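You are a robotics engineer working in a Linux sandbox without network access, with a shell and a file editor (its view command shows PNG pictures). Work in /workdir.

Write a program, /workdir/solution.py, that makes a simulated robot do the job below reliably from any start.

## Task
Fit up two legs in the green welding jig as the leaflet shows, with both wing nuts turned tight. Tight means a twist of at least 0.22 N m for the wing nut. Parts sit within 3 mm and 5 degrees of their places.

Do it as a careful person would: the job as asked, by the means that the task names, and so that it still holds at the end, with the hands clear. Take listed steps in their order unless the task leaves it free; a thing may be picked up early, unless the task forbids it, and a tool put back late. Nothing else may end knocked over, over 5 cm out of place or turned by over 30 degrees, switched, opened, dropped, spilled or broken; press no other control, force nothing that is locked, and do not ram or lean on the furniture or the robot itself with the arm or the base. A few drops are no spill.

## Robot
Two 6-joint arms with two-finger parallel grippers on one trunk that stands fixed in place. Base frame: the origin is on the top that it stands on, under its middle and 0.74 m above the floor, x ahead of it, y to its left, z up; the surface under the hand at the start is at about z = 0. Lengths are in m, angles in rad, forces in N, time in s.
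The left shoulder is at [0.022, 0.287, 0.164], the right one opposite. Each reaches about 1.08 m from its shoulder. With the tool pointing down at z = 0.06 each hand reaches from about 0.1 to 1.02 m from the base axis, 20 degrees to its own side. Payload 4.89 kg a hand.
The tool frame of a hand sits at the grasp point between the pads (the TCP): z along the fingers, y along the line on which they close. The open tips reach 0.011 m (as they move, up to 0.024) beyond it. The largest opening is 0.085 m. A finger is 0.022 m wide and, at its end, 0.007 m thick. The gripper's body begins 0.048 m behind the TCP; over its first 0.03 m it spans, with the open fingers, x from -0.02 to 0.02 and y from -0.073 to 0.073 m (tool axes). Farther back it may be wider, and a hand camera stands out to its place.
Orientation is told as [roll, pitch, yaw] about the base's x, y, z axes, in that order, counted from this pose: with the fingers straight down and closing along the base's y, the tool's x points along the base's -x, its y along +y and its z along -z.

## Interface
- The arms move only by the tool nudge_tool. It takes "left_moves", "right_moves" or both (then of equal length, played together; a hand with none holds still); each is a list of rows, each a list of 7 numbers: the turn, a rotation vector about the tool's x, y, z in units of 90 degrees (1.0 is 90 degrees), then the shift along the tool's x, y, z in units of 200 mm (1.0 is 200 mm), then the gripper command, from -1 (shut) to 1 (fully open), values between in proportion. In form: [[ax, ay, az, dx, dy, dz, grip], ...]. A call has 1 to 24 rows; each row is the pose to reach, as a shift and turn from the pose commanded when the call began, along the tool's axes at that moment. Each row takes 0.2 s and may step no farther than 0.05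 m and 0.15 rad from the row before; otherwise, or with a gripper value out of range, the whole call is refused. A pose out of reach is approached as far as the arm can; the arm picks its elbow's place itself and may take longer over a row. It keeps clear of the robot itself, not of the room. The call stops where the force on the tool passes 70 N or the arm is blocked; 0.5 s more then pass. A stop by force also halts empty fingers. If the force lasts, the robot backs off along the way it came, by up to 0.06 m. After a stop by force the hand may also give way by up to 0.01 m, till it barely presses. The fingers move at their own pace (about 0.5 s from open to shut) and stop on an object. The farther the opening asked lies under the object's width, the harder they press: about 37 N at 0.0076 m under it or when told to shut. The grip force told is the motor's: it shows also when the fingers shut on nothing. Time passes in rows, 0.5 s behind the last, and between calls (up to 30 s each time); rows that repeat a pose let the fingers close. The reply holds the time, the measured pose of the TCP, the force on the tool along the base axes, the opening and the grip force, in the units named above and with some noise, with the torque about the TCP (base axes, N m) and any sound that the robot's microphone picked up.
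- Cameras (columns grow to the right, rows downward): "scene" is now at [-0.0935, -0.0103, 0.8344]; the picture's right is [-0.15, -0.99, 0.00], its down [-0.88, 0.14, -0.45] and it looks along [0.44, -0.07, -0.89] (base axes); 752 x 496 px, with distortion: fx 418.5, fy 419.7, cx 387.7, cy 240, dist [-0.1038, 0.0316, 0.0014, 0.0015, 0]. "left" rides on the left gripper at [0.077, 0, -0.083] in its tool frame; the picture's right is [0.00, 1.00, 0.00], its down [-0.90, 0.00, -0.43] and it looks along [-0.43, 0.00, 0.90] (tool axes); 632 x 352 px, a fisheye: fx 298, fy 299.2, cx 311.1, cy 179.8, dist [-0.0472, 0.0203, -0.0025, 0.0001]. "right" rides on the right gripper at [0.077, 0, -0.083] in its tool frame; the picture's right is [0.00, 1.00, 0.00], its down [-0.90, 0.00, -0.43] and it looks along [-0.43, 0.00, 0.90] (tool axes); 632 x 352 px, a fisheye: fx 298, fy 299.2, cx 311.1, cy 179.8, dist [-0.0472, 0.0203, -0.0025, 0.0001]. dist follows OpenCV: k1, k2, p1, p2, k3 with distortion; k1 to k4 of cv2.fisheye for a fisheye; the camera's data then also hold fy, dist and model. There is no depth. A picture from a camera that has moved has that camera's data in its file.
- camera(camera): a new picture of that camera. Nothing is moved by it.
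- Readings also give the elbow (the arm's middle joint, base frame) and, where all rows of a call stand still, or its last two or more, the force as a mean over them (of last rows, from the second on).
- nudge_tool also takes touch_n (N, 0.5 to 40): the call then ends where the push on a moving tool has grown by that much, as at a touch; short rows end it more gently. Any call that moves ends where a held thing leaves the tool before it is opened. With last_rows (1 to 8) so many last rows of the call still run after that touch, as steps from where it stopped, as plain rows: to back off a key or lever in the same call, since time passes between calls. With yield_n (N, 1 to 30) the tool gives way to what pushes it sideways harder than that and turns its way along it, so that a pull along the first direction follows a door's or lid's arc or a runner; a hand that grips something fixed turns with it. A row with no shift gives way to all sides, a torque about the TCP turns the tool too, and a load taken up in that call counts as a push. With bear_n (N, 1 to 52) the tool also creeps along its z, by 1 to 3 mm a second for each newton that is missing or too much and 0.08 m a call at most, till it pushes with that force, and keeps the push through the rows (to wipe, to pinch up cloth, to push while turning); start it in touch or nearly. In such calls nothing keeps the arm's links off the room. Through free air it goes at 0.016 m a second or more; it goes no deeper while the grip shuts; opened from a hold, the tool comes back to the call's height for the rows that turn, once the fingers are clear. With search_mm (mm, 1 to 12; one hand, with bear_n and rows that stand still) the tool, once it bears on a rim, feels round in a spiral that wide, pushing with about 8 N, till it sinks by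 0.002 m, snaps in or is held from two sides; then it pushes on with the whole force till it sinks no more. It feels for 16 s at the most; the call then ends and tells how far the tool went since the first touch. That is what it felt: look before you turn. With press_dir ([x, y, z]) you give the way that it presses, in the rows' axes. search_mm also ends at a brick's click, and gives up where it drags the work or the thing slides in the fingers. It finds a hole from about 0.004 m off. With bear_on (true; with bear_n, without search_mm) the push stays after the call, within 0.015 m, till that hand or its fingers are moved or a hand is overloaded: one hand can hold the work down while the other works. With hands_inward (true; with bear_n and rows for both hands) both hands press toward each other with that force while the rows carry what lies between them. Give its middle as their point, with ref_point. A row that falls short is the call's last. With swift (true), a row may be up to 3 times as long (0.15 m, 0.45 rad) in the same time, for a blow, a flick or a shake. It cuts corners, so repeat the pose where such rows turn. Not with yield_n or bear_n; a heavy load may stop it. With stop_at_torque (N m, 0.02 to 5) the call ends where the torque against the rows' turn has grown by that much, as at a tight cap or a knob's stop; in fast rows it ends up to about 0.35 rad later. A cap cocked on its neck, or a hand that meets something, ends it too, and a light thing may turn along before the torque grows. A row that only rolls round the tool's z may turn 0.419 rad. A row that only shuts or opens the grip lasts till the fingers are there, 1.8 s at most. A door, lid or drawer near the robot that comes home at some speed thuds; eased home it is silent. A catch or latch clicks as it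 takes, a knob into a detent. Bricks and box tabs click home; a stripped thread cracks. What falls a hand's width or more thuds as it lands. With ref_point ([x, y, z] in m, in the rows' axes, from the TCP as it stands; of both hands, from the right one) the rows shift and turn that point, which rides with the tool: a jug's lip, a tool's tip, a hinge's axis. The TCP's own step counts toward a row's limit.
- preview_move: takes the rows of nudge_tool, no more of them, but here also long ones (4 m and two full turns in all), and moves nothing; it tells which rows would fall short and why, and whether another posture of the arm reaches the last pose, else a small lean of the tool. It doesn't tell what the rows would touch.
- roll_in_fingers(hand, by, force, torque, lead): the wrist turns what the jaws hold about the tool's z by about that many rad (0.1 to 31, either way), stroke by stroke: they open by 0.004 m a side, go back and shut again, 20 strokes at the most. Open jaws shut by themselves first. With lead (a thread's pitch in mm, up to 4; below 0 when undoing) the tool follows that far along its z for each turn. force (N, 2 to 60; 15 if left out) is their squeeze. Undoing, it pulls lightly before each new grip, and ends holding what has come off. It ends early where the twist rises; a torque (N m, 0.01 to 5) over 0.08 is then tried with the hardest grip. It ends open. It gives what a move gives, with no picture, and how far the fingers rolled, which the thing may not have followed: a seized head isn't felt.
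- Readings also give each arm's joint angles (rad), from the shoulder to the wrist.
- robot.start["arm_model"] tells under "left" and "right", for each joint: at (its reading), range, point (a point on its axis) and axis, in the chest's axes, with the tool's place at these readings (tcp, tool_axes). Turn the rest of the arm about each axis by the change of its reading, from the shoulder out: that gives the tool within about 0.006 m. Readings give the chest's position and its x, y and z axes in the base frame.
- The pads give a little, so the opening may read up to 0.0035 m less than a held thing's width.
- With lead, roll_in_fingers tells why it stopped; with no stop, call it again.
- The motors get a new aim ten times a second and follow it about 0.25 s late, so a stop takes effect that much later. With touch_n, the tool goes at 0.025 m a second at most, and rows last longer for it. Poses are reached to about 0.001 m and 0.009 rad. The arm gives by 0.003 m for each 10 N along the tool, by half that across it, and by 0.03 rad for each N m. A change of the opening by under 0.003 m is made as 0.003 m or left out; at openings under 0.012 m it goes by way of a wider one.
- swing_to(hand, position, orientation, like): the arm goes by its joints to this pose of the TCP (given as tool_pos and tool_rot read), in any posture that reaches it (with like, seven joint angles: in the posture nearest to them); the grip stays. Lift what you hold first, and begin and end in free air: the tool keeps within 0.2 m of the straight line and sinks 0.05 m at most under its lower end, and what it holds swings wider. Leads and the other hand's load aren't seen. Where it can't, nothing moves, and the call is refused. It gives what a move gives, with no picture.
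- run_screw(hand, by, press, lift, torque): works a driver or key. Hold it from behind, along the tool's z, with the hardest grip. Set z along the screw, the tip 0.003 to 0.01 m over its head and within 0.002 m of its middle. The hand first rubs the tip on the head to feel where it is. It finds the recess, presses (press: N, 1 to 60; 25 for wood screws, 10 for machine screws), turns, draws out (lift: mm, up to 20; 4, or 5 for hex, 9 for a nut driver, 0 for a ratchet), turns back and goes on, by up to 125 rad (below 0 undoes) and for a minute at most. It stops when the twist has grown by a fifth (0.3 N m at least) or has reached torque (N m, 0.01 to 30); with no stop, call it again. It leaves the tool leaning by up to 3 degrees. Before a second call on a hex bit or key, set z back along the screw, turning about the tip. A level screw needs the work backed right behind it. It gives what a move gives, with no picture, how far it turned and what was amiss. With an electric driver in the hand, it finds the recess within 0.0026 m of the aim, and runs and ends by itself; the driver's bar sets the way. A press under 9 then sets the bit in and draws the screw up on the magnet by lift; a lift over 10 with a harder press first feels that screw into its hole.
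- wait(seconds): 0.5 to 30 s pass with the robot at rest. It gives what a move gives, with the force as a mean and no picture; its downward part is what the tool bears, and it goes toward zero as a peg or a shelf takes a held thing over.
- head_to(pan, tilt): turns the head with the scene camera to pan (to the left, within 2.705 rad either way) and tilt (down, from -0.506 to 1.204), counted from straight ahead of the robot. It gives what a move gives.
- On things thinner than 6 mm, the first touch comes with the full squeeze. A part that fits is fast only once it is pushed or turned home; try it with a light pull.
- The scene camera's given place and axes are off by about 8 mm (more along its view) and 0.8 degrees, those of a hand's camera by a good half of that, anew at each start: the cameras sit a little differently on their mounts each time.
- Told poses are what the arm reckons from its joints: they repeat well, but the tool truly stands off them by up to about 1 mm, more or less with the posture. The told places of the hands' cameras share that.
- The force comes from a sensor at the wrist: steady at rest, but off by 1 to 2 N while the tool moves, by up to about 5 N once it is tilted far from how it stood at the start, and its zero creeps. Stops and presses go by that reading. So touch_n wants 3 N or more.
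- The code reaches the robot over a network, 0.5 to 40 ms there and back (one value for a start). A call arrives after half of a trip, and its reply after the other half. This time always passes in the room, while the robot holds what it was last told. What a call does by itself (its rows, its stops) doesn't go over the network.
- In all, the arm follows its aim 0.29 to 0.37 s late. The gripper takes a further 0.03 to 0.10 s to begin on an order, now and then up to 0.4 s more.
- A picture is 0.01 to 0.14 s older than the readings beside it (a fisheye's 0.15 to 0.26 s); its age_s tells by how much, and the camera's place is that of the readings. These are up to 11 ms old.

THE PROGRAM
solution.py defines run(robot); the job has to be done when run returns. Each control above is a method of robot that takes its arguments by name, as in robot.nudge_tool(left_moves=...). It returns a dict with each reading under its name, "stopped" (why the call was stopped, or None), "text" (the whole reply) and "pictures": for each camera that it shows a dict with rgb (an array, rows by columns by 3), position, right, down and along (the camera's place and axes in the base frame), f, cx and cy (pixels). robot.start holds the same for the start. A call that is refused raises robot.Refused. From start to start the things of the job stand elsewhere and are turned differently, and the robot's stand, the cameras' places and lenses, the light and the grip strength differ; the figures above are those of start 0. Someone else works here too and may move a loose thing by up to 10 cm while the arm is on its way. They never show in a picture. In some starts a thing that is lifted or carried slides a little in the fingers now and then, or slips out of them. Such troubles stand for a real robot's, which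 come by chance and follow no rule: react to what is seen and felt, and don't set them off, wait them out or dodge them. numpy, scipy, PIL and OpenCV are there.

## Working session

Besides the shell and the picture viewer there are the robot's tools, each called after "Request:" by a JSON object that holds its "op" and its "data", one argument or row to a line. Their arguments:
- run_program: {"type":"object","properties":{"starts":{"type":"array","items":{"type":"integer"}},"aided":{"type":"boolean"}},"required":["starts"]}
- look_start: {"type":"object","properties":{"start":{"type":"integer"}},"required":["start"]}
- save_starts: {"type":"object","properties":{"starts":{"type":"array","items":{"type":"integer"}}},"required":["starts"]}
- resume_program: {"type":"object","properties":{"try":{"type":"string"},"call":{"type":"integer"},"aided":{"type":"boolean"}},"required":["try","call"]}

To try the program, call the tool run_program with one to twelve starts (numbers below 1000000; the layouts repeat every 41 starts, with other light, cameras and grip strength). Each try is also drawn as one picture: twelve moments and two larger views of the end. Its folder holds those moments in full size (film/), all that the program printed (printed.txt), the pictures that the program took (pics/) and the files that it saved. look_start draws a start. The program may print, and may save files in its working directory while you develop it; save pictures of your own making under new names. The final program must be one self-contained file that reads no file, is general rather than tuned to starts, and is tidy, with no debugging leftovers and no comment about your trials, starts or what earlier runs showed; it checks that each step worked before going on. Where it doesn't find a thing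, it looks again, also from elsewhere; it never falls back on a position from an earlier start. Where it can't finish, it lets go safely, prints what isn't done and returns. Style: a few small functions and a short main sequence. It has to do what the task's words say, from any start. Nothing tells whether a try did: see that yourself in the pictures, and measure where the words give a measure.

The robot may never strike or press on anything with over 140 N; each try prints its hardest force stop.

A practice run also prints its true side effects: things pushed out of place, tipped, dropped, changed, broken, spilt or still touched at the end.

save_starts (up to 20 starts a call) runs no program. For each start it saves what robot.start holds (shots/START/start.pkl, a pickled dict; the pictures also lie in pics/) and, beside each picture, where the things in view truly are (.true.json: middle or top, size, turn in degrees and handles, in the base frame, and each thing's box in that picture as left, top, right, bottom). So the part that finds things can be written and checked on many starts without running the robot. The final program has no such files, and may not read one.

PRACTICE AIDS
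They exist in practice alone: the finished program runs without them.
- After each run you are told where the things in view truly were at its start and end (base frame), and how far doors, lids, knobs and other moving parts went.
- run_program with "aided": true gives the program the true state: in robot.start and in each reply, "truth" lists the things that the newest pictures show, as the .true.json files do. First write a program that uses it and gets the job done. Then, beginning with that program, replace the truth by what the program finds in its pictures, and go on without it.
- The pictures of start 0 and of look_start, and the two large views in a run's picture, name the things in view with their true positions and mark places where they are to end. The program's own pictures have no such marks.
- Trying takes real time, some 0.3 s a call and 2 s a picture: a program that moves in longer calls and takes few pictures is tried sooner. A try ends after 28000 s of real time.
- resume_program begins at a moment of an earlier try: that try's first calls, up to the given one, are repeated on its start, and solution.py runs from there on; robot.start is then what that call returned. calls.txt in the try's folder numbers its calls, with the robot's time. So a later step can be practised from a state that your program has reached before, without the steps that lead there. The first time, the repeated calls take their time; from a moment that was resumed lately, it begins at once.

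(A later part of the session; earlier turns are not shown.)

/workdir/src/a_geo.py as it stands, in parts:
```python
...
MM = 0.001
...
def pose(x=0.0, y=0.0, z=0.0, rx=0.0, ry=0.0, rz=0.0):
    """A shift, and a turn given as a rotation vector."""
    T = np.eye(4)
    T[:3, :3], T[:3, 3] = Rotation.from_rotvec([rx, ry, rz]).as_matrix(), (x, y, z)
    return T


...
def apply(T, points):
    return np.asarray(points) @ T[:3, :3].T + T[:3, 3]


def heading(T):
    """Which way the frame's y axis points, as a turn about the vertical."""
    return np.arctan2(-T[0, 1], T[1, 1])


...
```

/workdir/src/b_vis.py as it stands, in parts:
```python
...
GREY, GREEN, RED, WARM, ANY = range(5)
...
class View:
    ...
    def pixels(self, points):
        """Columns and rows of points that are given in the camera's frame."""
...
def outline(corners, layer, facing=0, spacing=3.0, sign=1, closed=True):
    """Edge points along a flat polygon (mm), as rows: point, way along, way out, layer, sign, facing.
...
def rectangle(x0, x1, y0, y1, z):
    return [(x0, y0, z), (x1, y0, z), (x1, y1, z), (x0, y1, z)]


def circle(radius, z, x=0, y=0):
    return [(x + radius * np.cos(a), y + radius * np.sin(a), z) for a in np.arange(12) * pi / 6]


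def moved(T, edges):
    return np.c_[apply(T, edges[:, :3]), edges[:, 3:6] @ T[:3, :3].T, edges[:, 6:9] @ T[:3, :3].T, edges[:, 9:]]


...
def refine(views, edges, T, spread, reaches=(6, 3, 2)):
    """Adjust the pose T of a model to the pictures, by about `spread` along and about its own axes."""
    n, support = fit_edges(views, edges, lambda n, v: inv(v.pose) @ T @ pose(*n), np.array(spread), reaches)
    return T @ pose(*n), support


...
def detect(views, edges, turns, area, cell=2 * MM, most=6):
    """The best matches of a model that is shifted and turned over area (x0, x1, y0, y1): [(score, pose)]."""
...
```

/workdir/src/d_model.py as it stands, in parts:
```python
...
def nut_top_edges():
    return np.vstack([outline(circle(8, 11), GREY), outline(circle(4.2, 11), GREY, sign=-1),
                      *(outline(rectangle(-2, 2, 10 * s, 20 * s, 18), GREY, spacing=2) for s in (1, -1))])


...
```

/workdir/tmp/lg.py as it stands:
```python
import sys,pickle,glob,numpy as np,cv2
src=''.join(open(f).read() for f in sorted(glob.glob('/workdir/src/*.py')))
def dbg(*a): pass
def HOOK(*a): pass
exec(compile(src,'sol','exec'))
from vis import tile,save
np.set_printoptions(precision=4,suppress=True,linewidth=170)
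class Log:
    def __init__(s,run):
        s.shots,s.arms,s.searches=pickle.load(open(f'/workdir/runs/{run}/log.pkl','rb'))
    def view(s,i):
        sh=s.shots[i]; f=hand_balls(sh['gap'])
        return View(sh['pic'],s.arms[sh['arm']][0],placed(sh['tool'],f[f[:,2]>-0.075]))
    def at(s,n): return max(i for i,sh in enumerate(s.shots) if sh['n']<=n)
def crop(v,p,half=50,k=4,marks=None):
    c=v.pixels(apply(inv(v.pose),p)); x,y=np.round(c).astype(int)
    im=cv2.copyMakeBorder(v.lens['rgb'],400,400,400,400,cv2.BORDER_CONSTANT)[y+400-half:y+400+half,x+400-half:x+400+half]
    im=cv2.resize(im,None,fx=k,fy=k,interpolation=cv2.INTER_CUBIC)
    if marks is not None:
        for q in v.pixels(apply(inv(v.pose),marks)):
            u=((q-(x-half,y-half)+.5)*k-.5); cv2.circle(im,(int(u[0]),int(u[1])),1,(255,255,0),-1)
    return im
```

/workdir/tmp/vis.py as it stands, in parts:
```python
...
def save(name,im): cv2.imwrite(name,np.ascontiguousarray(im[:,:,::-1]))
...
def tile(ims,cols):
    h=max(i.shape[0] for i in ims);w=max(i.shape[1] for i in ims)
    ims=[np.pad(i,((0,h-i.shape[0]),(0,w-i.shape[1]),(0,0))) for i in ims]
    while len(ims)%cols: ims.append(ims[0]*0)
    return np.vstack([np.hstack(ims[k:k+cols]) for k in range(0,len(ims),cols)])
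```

View /workdir/tmp/a.png

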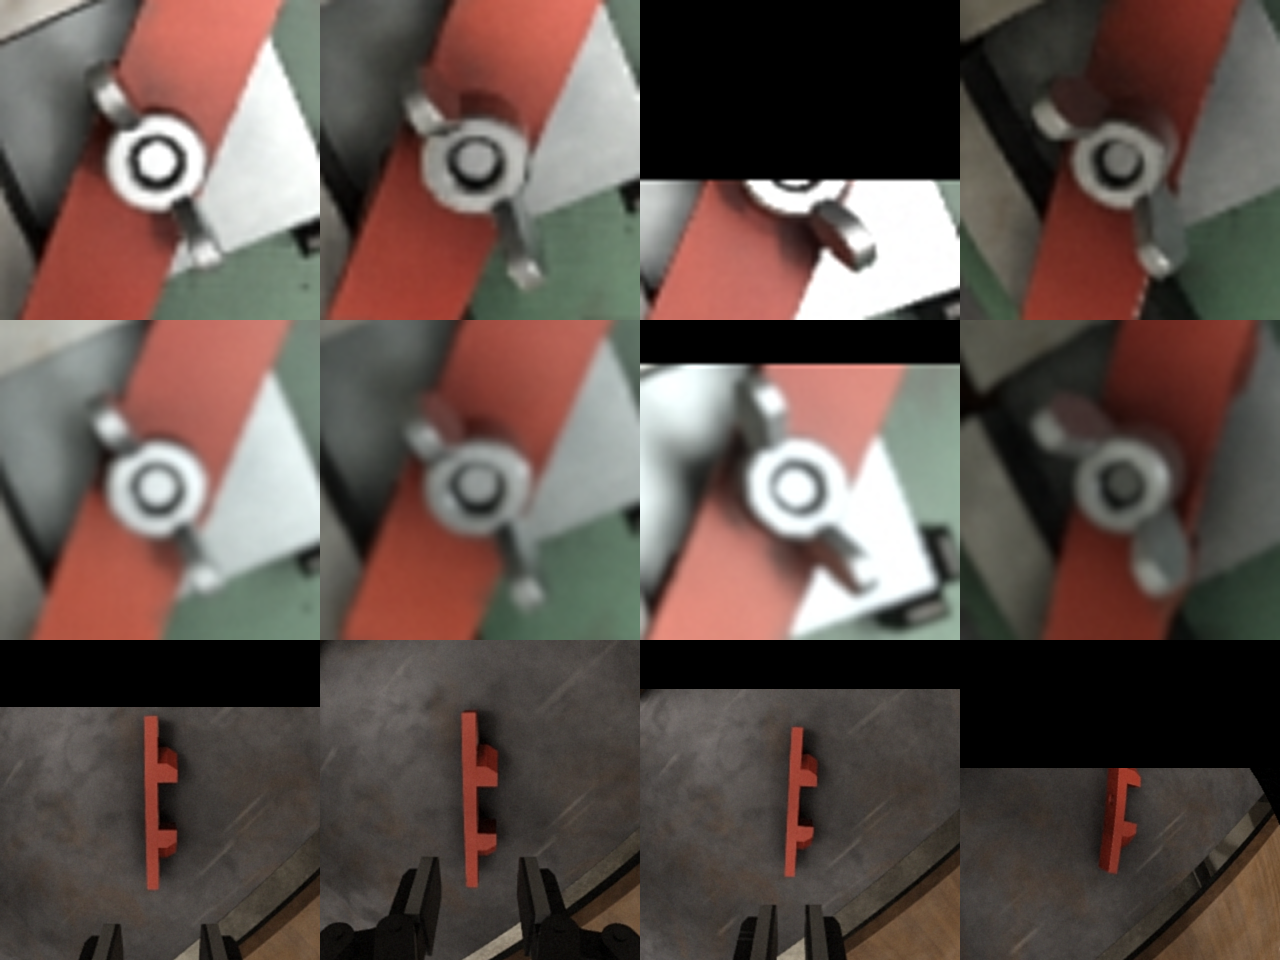

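```bash
cd /workdir; grep -A48 '^#37[0-9] ' runs/019_start8/dev.txt | grep -v FOUND | sed -n 1,62p | cut -c1-200 | sed 's/nudge //; s/{.stop_at_torque.: 0.3}/ST/' | awk 'NR>4' | head -48
```

```text
#374 t710.1 wait r 0 {'seconds': 0.5} [0.3396, -0.2602, 0.0977] [0.0, 0.002, 0.002] F [0.4, -0.3, -0.2] T [0.03, 0.04, 0.01] gap 0.0292 0.0
#375 camera {'camera': 'right'}
MEASURE wing nut 0.85 0.89 [-3.9  0.3  0.   0.   0.  -9.6]
#376 t711.3 r 2  [0.3402, -0.2559, 0.0574] [0.0, 0.002, -0.007] F [-0.1, -0.4, -0.4] T [0.05, -0.02, -0.01] gap 0.0292 0.1
#377 t713.5 r 8 {'touch_n': 6} [0.341, -0.2559, 0.0272] [0.0, 0.002, -0.007] F [0.2, 0.0, 0.0] T [0.0, 0.01, 0.03] gap 0.0292 0.1
#378 t714.8 r 2  [0.341, -0.2559, 0.0271] [0.0, 0.002, -0.007] F [-0.2, 0.0, -0.1] T [0.0, -0.04, 0.02] gap 0.0167 43.3
#379 t716.7 r 6  [0.3407, -0.2557, 0.0975] [0.0, 0.002, -0.007] F [0.1, -0.4, -0.7] T [0.04, -0.01, 0.0] gap 0.0167 43.6
#380 t721.4 r 20  [0.3498, 0.0588, 0.1285] [-0.002, -0.002, 2.48] F [0.6, -0.5, -0.8] T [0.08, 0.06, 0.0] gap 0.0167 43.9
#381 t722.4 r 2  [0.3423, 0.0785, 0.0944] [-0.007, 0.005, 2.625] F [0.1, -0.1, 0.0] T [0.0, -0.01, 0.01] gap 0.0167 43.3
#382 t723.3 r 1 {'touch_n': 8} [0.3425, 0.0786, 0.0923] [-0.007, 0.005, 2.623] F [0.0, -0.1, -0.4] T [0.01, -0.01, 0.0] gap 0.0167 44.3
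#383 t725.3 r 7 {'touch_n': 8} [0.3424, 0.0786, 0.0804] [0.005, 0.002, 2.623] F [0.2, -0.7, 0.2] T [0.09, 0.01, 0.02] gap 0.0167 43.7
LOWER [-0.1  0.1  1.7 -5.   0.  -4.2] [ 0.2 -0.7  0.2]
#384 t730.8 r 3 {'bear_n': 8, 'search_mm': 3} [0.3419, 0.0776, 0.0761] [-0.009, 0.002, 2.615] F [0.4, 0.3, 0.5] T [-0.02, -0.01, 0.02] gap 0.0167 43.6 the right tool went since the first touch: 
FEEL [-0.1  1.3  6.   9.   0.   3.8] [0.4 0.3 0.5] ): it sank and bears again, or is held from two sides; the com
#385 t736.2 r 24 ST [0.3438, 0.0765, 0.0758] [0.007, -0.011, -0.527] F [5.5, -2.5, 0.1] T [-0.25, -0.19, 0.02] gap 0.0167 43.8
TURN 1 1.0 [-0.25 -0.19  0.02] [ 5.5 -2.5  0.1] 0.0167 None
#386 t737.9 r 2  [0.3438, 0.0766, 0.0758] [0.007, -0.012, -0.53] F [0.6, 0.2, -0.1] T [-0.03, 0.06, -0.01] gap 0.052 0.1
#387 t742.4 r 19  [0.3411, 0.0798, 0.0811] [0.005, -0.007, 1.967] F [0.1, -0.5, -0.2] T [0.06, 0.01, 0.01] gap 0.052 0.2
#388 t744.1 r 5  [0.3416, 0.0791, 0.0818] [-0.002, -0.003, 2.625] F [0.4, 0.0, -0.3] T [-0.01, 0.02, -0.01] gap 0.052 0.1
#389 t745.3 r 2  [0.3412, 0.0783, 0.0818] [0.002, -0.003, 2.62] F [-1.5, -2.6, 0.6] T [-0.01, -0.02, 0.01] gap 0.0167 44.3
#390 t750.8 r 24 ST [0.345, 0.0762, 0.0814] [-0.003, -0.009, -0.522] F [7.6, -5.9, -0.2] T [-0.26, -0.18, 0.05] gap 0.0167 43.4
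TURN 2 6.6 [-0.26 -0.18  0.05] [ 7.6 -5.9 -0.2] 0.0167 None
#391 t752.5 r 2  [0.3451, 0.0761, 0.0814] [-0.004, -0.007, -0.524] F [-0.1, 0.7, -0.4] T [-0.09, -0.01, 0.0] gap 0.0524 0.1
#392 t756.9 r 19  [0.3391, 0.0815, 0.0807] [0.002, -0.005, 1.965] F [0.1, -0.8, -0.2] T [0.1, -0.01, 0.02] gap 0.0524 0.0
#393 t758.4 r 2  [0.3413, 0.0814, 0.082] [-0.005, -0.003, 1.966] F [4.6, -1.1, 1.7] T [0.05, -0.22, 0.0] gap 0.0167 44.2
#394 t763.9 r 24 ST [0.3437, 0.0753, 0.0811] [0.007, -0.018, -1.178] F [11.9, -20.6, 3.5] T [-0.39, -0.14, 0.01] gap 0.0167 43.7
TURN 3 6.3 [-0.39 -0.14  0.01] [ 11.9 -20.6   3.5] 0.0167 None
#395 t765.5 r 2  [0.3437, 0.0753, 0.081] [0.007, -0.016, -1.178] F [0.8, -0.2, -0.5] T [0.03, 0.12, -0.01] gap 0.0517 0.0
#396 t769.8 r 18  [0.3388, 0.0846, 0.0792] [0.018, -0.012, 1.314] F [0.5, 0.0, 0.6] T [-0.01, 0.01, 0.01] gap 0.0517 0.1
#397 t771.3 r 2  [0.345, 0.0848, 0.081] [-0.002, -0.023, 1.312] F [22.6, 1.3, -0.3] T [0.06, -0.22, 0.12] gap 0.0167 43.1
#398 t777.1 r 24 ST [0.344, 0.0801, 0.079] [0.0, 0.007, -1.826] F [17.6, -14.9, -0.1] T [-0.2, -0.42, 0.1] gap 0.0167 43.9
TURN 4 4.2 [-0.2  -0.42  0.1 ] [ 17.6 -14.9  -0.1] 0.0167 None
#399 t778.8 r 2  [0.3442, 0.08, 0.079] [0.0, 0.005, -1.827] F [-0.3, -0.7, -0.1] T [0.13, -0.07, 0.0] gap 0.0517 0.0
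#400 t783.1 r 18  [0.3365, 0.0826, 0.0789] [0.021, 0.005, 0.639] F [0.8, -2.1, -0.6] T [0.01, 0.04, -0.02] gap 0.0517 0.8
#401 t784.6 r 2  [0.3419, 0.0763, 0.0795] [-0.007, 0.003, 0.632] F [15.3, -24.4, 2.8] T [-0.38, -0.18, -0.06] gap 0.0167 44.1
#402 t789.8 r 24 ST [0.344, 0.0786, 0.079] [0.002, 0.005, -2.236] F [20.6, -15.3, -0.1] T [-0.29, -0.37, 0.08] gap 0.0167 43.9 right hand out of reach, approached as far as 
TURN 5 4.2 [-0.29 -0.37  0.08] [ 20.6 -15.3  -0.1] 0.0167 None
#403 t792.1 r 2  [0.344, 0.0786, 0.079] [0.002, 0.003, -2.236] F [0.2, -0.5, 0.0] T [0.08, 0.01, 0.0] gap 0.0517 0.1
#404 t793.0 r 19  [0.3437, 0.0783, 0.0788] [-0.017, 0.0, -2.253] F [0.2, -0.5, 0.1] T [0.06, 0.02, 0.0] gap 0.0517 0.0 right hand out of reach, approached as far as the arm can: row 1 (row 1: jo
#405 t794.7 r 2  [0.3439, 0.0776, 0.0793] [-0.015, 0.0, -2.253] F [1.8, -2.6, 0.9] T [0.01, -0.08, 0.01] gap 0.0167 43.9
#406 t795.5 r 24 ST [0.3439, 0.0775, 0.0793] [-0.019, 0.002, -2.253] F [-0.5, -0.2, -0.2] T [-0.16, -0.2, 0.02] gap 0.0167 43.8 right hand out of reach, approached as far as
TURN 6 4.5 [-0.16 -0.2   0.02] [-0.5 -0.2 -0.2] 0.0167 None
#407 t796.8 r 2  [0.3439, 0.0775, 0.0793] [-0.019, 0.002, -2.253] F [0.0, -0.1, -0.3] T [0.0, 0.01, 0.01] gap 0.0517 0.0
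#408 t797.7 r 19  [0.3452, 0.0777, 0.0791] [-0.032, 0.004, -2.253] F [0.2, -0.2, -0.1] T [0.03, 0.02, 0.02] gap 0.0517 0.1 right hand out of reach, approached as far as the arm can: row 1 (row 1
#409 t799.1 r 2  [0.3448, 0.0782, 0.0794] [-0.032, 0.004, -2.253] F [-1.8, 1.1, 0.8] T [0.1, -0.01, 0.02] gap 0.0173 44.2
#410 t800.0 r 24 ST [0.3448, 0.0781, 0.0794] [-0.031, 0.004, -2.26] F [-3.1, 3.1, -0.4] T [0.07, -0.07, 0.03] gap 0.0173 44.2 right hand out of reach, approached as far as t
TURN 7 4.6 [ 0.07 -0.07  0.03] [-3.1  3.1 -0.4] 0.0173 None
#411 t801.7 r 2  [0.3447, 0.0782, 0.0793] [-0.031, 0.004, -2.26] F [-0.1, -0.7, -0.2] T [0.09, -0.05, 0.01] gap 0.0517 0.0
```

```bash
cd /workdir/tmp && cat > t.py <<'EOF'
from lg import *
L=Log('019_start10'); i=L.at(336); ims=[]
def ortho(v,T,h,res=0.0002,ur=(-.066,.066),vr=(-.03,.03)):
    u=np.arange(*ur,res); w=np.arange(vr[1],vr[0],-res)
    P=np.stack(np.broadcast_arrays(u[None],w[:,None],h),-1)
    uv=v.pixels(apply(inv(v.pose)@T,P)).astype(np.float32)
    im=cv2.remap(v.lens['rgb'],uv,None,cv2.INTER_CUBIC); im=(255*(im/255.)**.7).astype(np.uint8)
    for a in np.arange(-60,61,10):
        for b in np.arange(-20,21,10): cv2.circle(im,(int((a/1000-ur[0])/res),int((vr[1]-b/1000)/res)),1,(0,255,255),-1)
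    return im
T=pose(.3715,-.5945,rz=np.radians(-137))
for j in(i-1,i,i-2,i-3,i-4,i-5): ims.append(ortho(L.view(j),T,.022))
save('a.png',tile(ims,2))
EOF
python3 t.py
```

```text
(no output)
```

View /workdir/tmp/a.png

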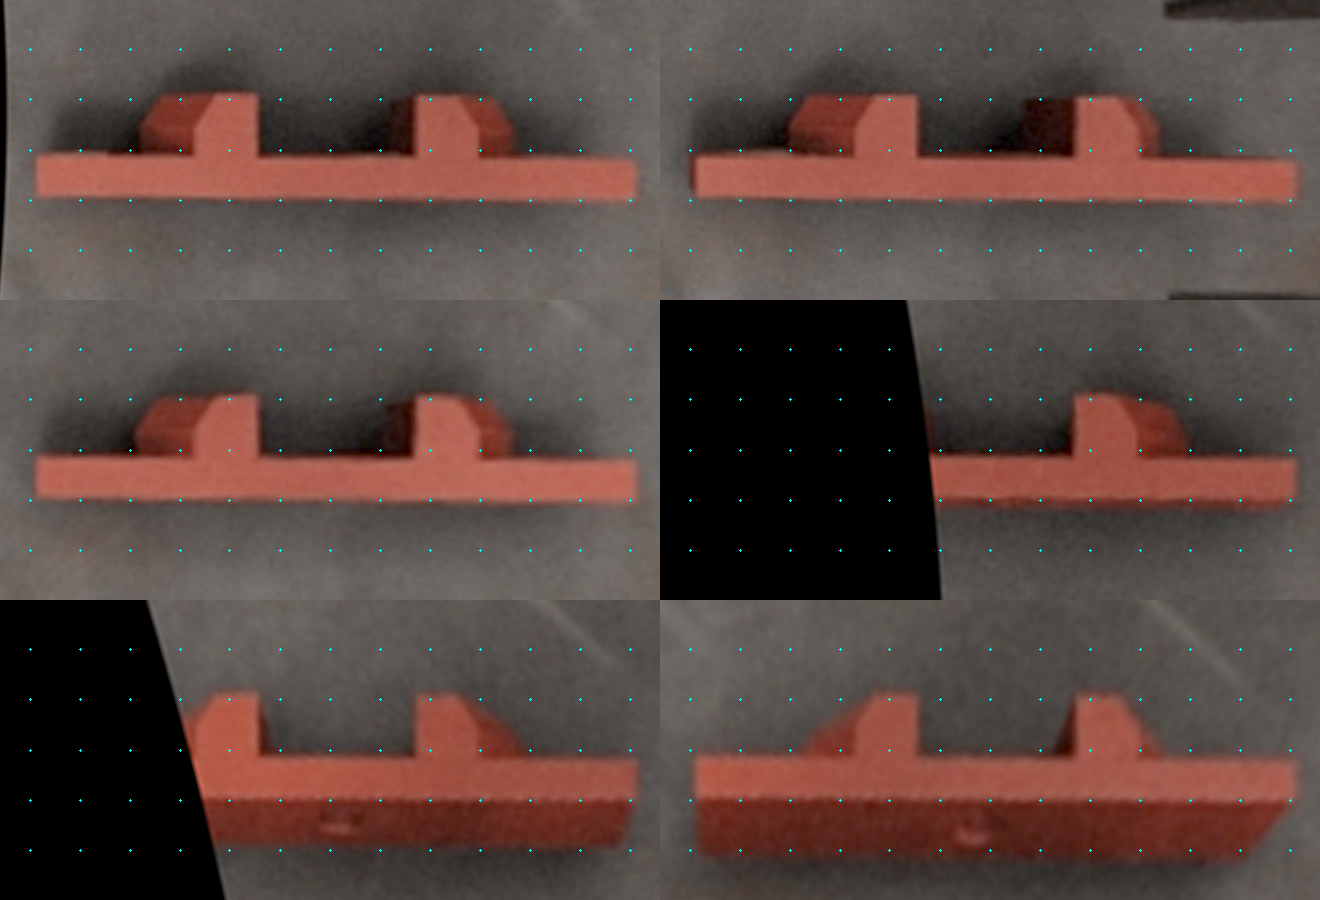

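```bash
cd /workdir/tmp && cat > t.py <<'EOF'
from lg import *
import re
cases=[]
for run in('018_start3','019_start0','019_start8','019_start11'):
    L=Log(run); n=0; k=0
    for l in open(f'../runs/{run}/dev.txt'):
        if l[0]=='#': n=int(l[1:].split()[0])
        if l.startswith('MEASURE wing nut'):
            i=L.at(n); th=[t for t in L.shots[i]['truth'] if t['name']=='wing nut' and t['tilt']<20]
            th=[t for t in th if norm(np.array(t['centre'][:2])-L.shots[i]['tool'][:2,3])<.03]
            if th: cases.append((run[4:],[L.view(i-1),L.view(i)],th[0]))
def ring(r,z,n,sign=1,skip=0):
    e=outline([(r*np.cos(a),r*np.sin(a),z) for a in np.arange(n)*2*pi/n],GREY,sign=sign)
    return e[abs(e[:,0])>skip*MM]
def rim(w,pts,sp=1.6):
    rows=[]
    for s in(1,-1):
        for x in(w,-w):
            e=outline([(x,s*r,h) for r,h in pts],GREY,0,sp,closed=False); e[:,6:9]=(np.sign(x),0,0); rows.append(e)
    return np.vstack(rows)
M={'old':nut_top_edges(),
 'hub':np.vstack([ring(8.2,11,20,skip=2.5),ring(4.2,11,10,-1)]),
 'rim':np.vstack([ring(8.2,11,20,skip=2.5),ring(4.2,11,10,-1),rim(1.9,[(12.5,22),(15.5,23),(18.6,21.5)])]),
 'rim2':np.vstack([ring(8.2,11,20,skip=2.5),ring(4.2,11,10,-1),rim(1.9,[(9,15),(12.5,22),(15.5,23),(18.6,21.5)],2.5)]),
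 'rim3':np.vstack([ring(8.2,11,20,skip=2.5),ring(4.5,11,10,-1),rim(1.6,[(12.5,22),(15.5,23),(18.6,21.5)],1)]),
 'flat':np.vstack([ring(8.2,11,20,skip=2.5),ring(4.5,11,10,-1),*(outline(rectangle(-1.9,1.9,12*s,19*s,22),GREY,spacing=2) for s in(1,-1))]),
}
for name,e in M.items():
  for lay in('G','A'):
    o=[]
    for run,views,t in cases:
        ee=e.copy()
        if lay=='A': ee[:,9]=ANY
        x,y,_=t['centre']; z=t['foot_top_z'][0]
        f=detect(views,moved(pose(z=z),ee),np.arange(0,pi,.05),(x-.015,x+.015,y-.015,y+.015),MM)
        if not f: o.append('   none      '); continue
        T,s=refine(views,ee,f[0][1]@pose(z=z),(.002,.002,.002,.05,.05,.05),(4,2))
        d=(np.degrees(heading(T))+90-t['yaw']+90)%180-90
        o.append(f"{f[0][0]:.2f}/{s:.2f}/{d:3.0f}")
    print(f'{name:5}{lay}',*o)
print([(c[0],c[2]['foot_top_z'][0]) for c in cases])
EOF
python3 t.py
```

```text
old  G 0.86/0.89/  0 0.50/0.56/  0 0.76/0.76/ -1 0.55/0.61/ -0 0.81/0.84/ -1 0.57/0.59/ -1 0.77/0.67/  0 0.86/0.91/  0 0.78/0.86/  0 0.57/0.58/ -1
old  A 0.79/0.88/  0 0.56/0.68/ -0 0.70/0.76/ -1 0.61/0.68/  4 0.78/0.84/ -1 0.52/0.72/ -0 0.75/0.68/  0 0.81/0.93/  0 0.72/0.89/  0 0.50/0.45/-26
hub  G 0.93/1.00/ -0 0.88/0.71/ 14 0.95/0.88/  8 0.76/0.61/-52 0.94/0.94/  5 0.85/0.71/ 19 0.94/0.94/  2 0.93/1.00/ -0 0.93/1.00/  2 0.83/0.73/ 19
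hub  A 0.96/1.00/ -0 0.93/0.77/ 14 0.98/0.88/  8 0.87/0.73/ -7 0.97/0.94/  5 0.89/0.88/  2 0.97/0.94/  2 0.97/0.96/  8 0.97/1.00/  2 0.87/0.71/ 19
rim  G 0.91/1.00/ -0 0.71/0.61/ -4 0.92/0.91/ -1 0.71/0.72/  0 0.92/0.96/ -1 0.75/0.81/ -0 0.92/0.99/  0 0.92/1.00/  0 0.91/1.00/  0 0.74/0.74/  0
rim  A 0.89/1.00/ -0 0.73/0.81/  1 0.91/0.91/ -1 0.72/0.84/  0 0.91/0.96/ -1 0.73/0.88/  0 0.90/0.99/  0 0.92/1.00/  0 0.91/1.00/  0 0.71/0.72/ -1
rim2 G 0.87/0.94/ -0 0.63/0.74/ -0 0.82/0.80/ -1 0.64/0.66/  0 0.87/0.95/ -1 0.60/0.73/ -0 0.86/0.96/  1 0.87/0.96/  0 0.77/0.90/  0 0.59/0.74/  0
rim2 A 0.83/0.95/ -0 0.65/0.81/  0 0.80/0.83/ -1 0.69/0.68/  1 0.81/0.95/ -1 0.61/0.85/  0 0.77/0.94/  0 0.83/0.96/  0 0.84/0.97/  0 0.59/0.82/ -0
rim3 G 0.89/1.00/  0 0.72/0.89/ -0 0.88/0.99/ -0 0.70/0.84/  1 0.88/1.00/ -0 0.71/0.88/  0 0.89/1.00/  1 0.88/1.00/  1 0.88/0.94/  1 0.72/0.83/ -0
rim3 A 0.84/1.00/  0 0.60/0.78/-14 0.77/0.99/ -0 0.63/0.82/  0 0.76/1.00/ -0 0.61/0.84/  1 0.80/1.00/  1 0.77/1.00/  1 0.81/0.94/  1 0.57/0.86/ -0
flat G 0.90/0.96/ -0 0.74/0.86/  0 0.88/0.93/ -1 0.71/0.79/  0 0.91/0.94/ -1 0.71/0.86/ -0 0.91/0.96/  1 0.91/0.95/  0 0.89/0.93/  0 0.74/0.88/ -0
flat A 0.88/0.96/ -0 0.69/0.86/  0 0.87/0.93/ -1 0.67/0.82/ -0 0.90/0.93/ -1 0.67/0.83/  0 0.89/0.96/  1 0.92/0.96/  0 0.90/0.93/  0 0.66/0.89/ -1
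[('start3', 0.0), ('start3', 0.048), ('start3', 0.0), ('start3', 0.048), ('start0', 0.0), ('start0', 0.048), ('start8', 0.0), ('start8', 0.0), ('start11', 0.0), ('start11', 0.048)]
```

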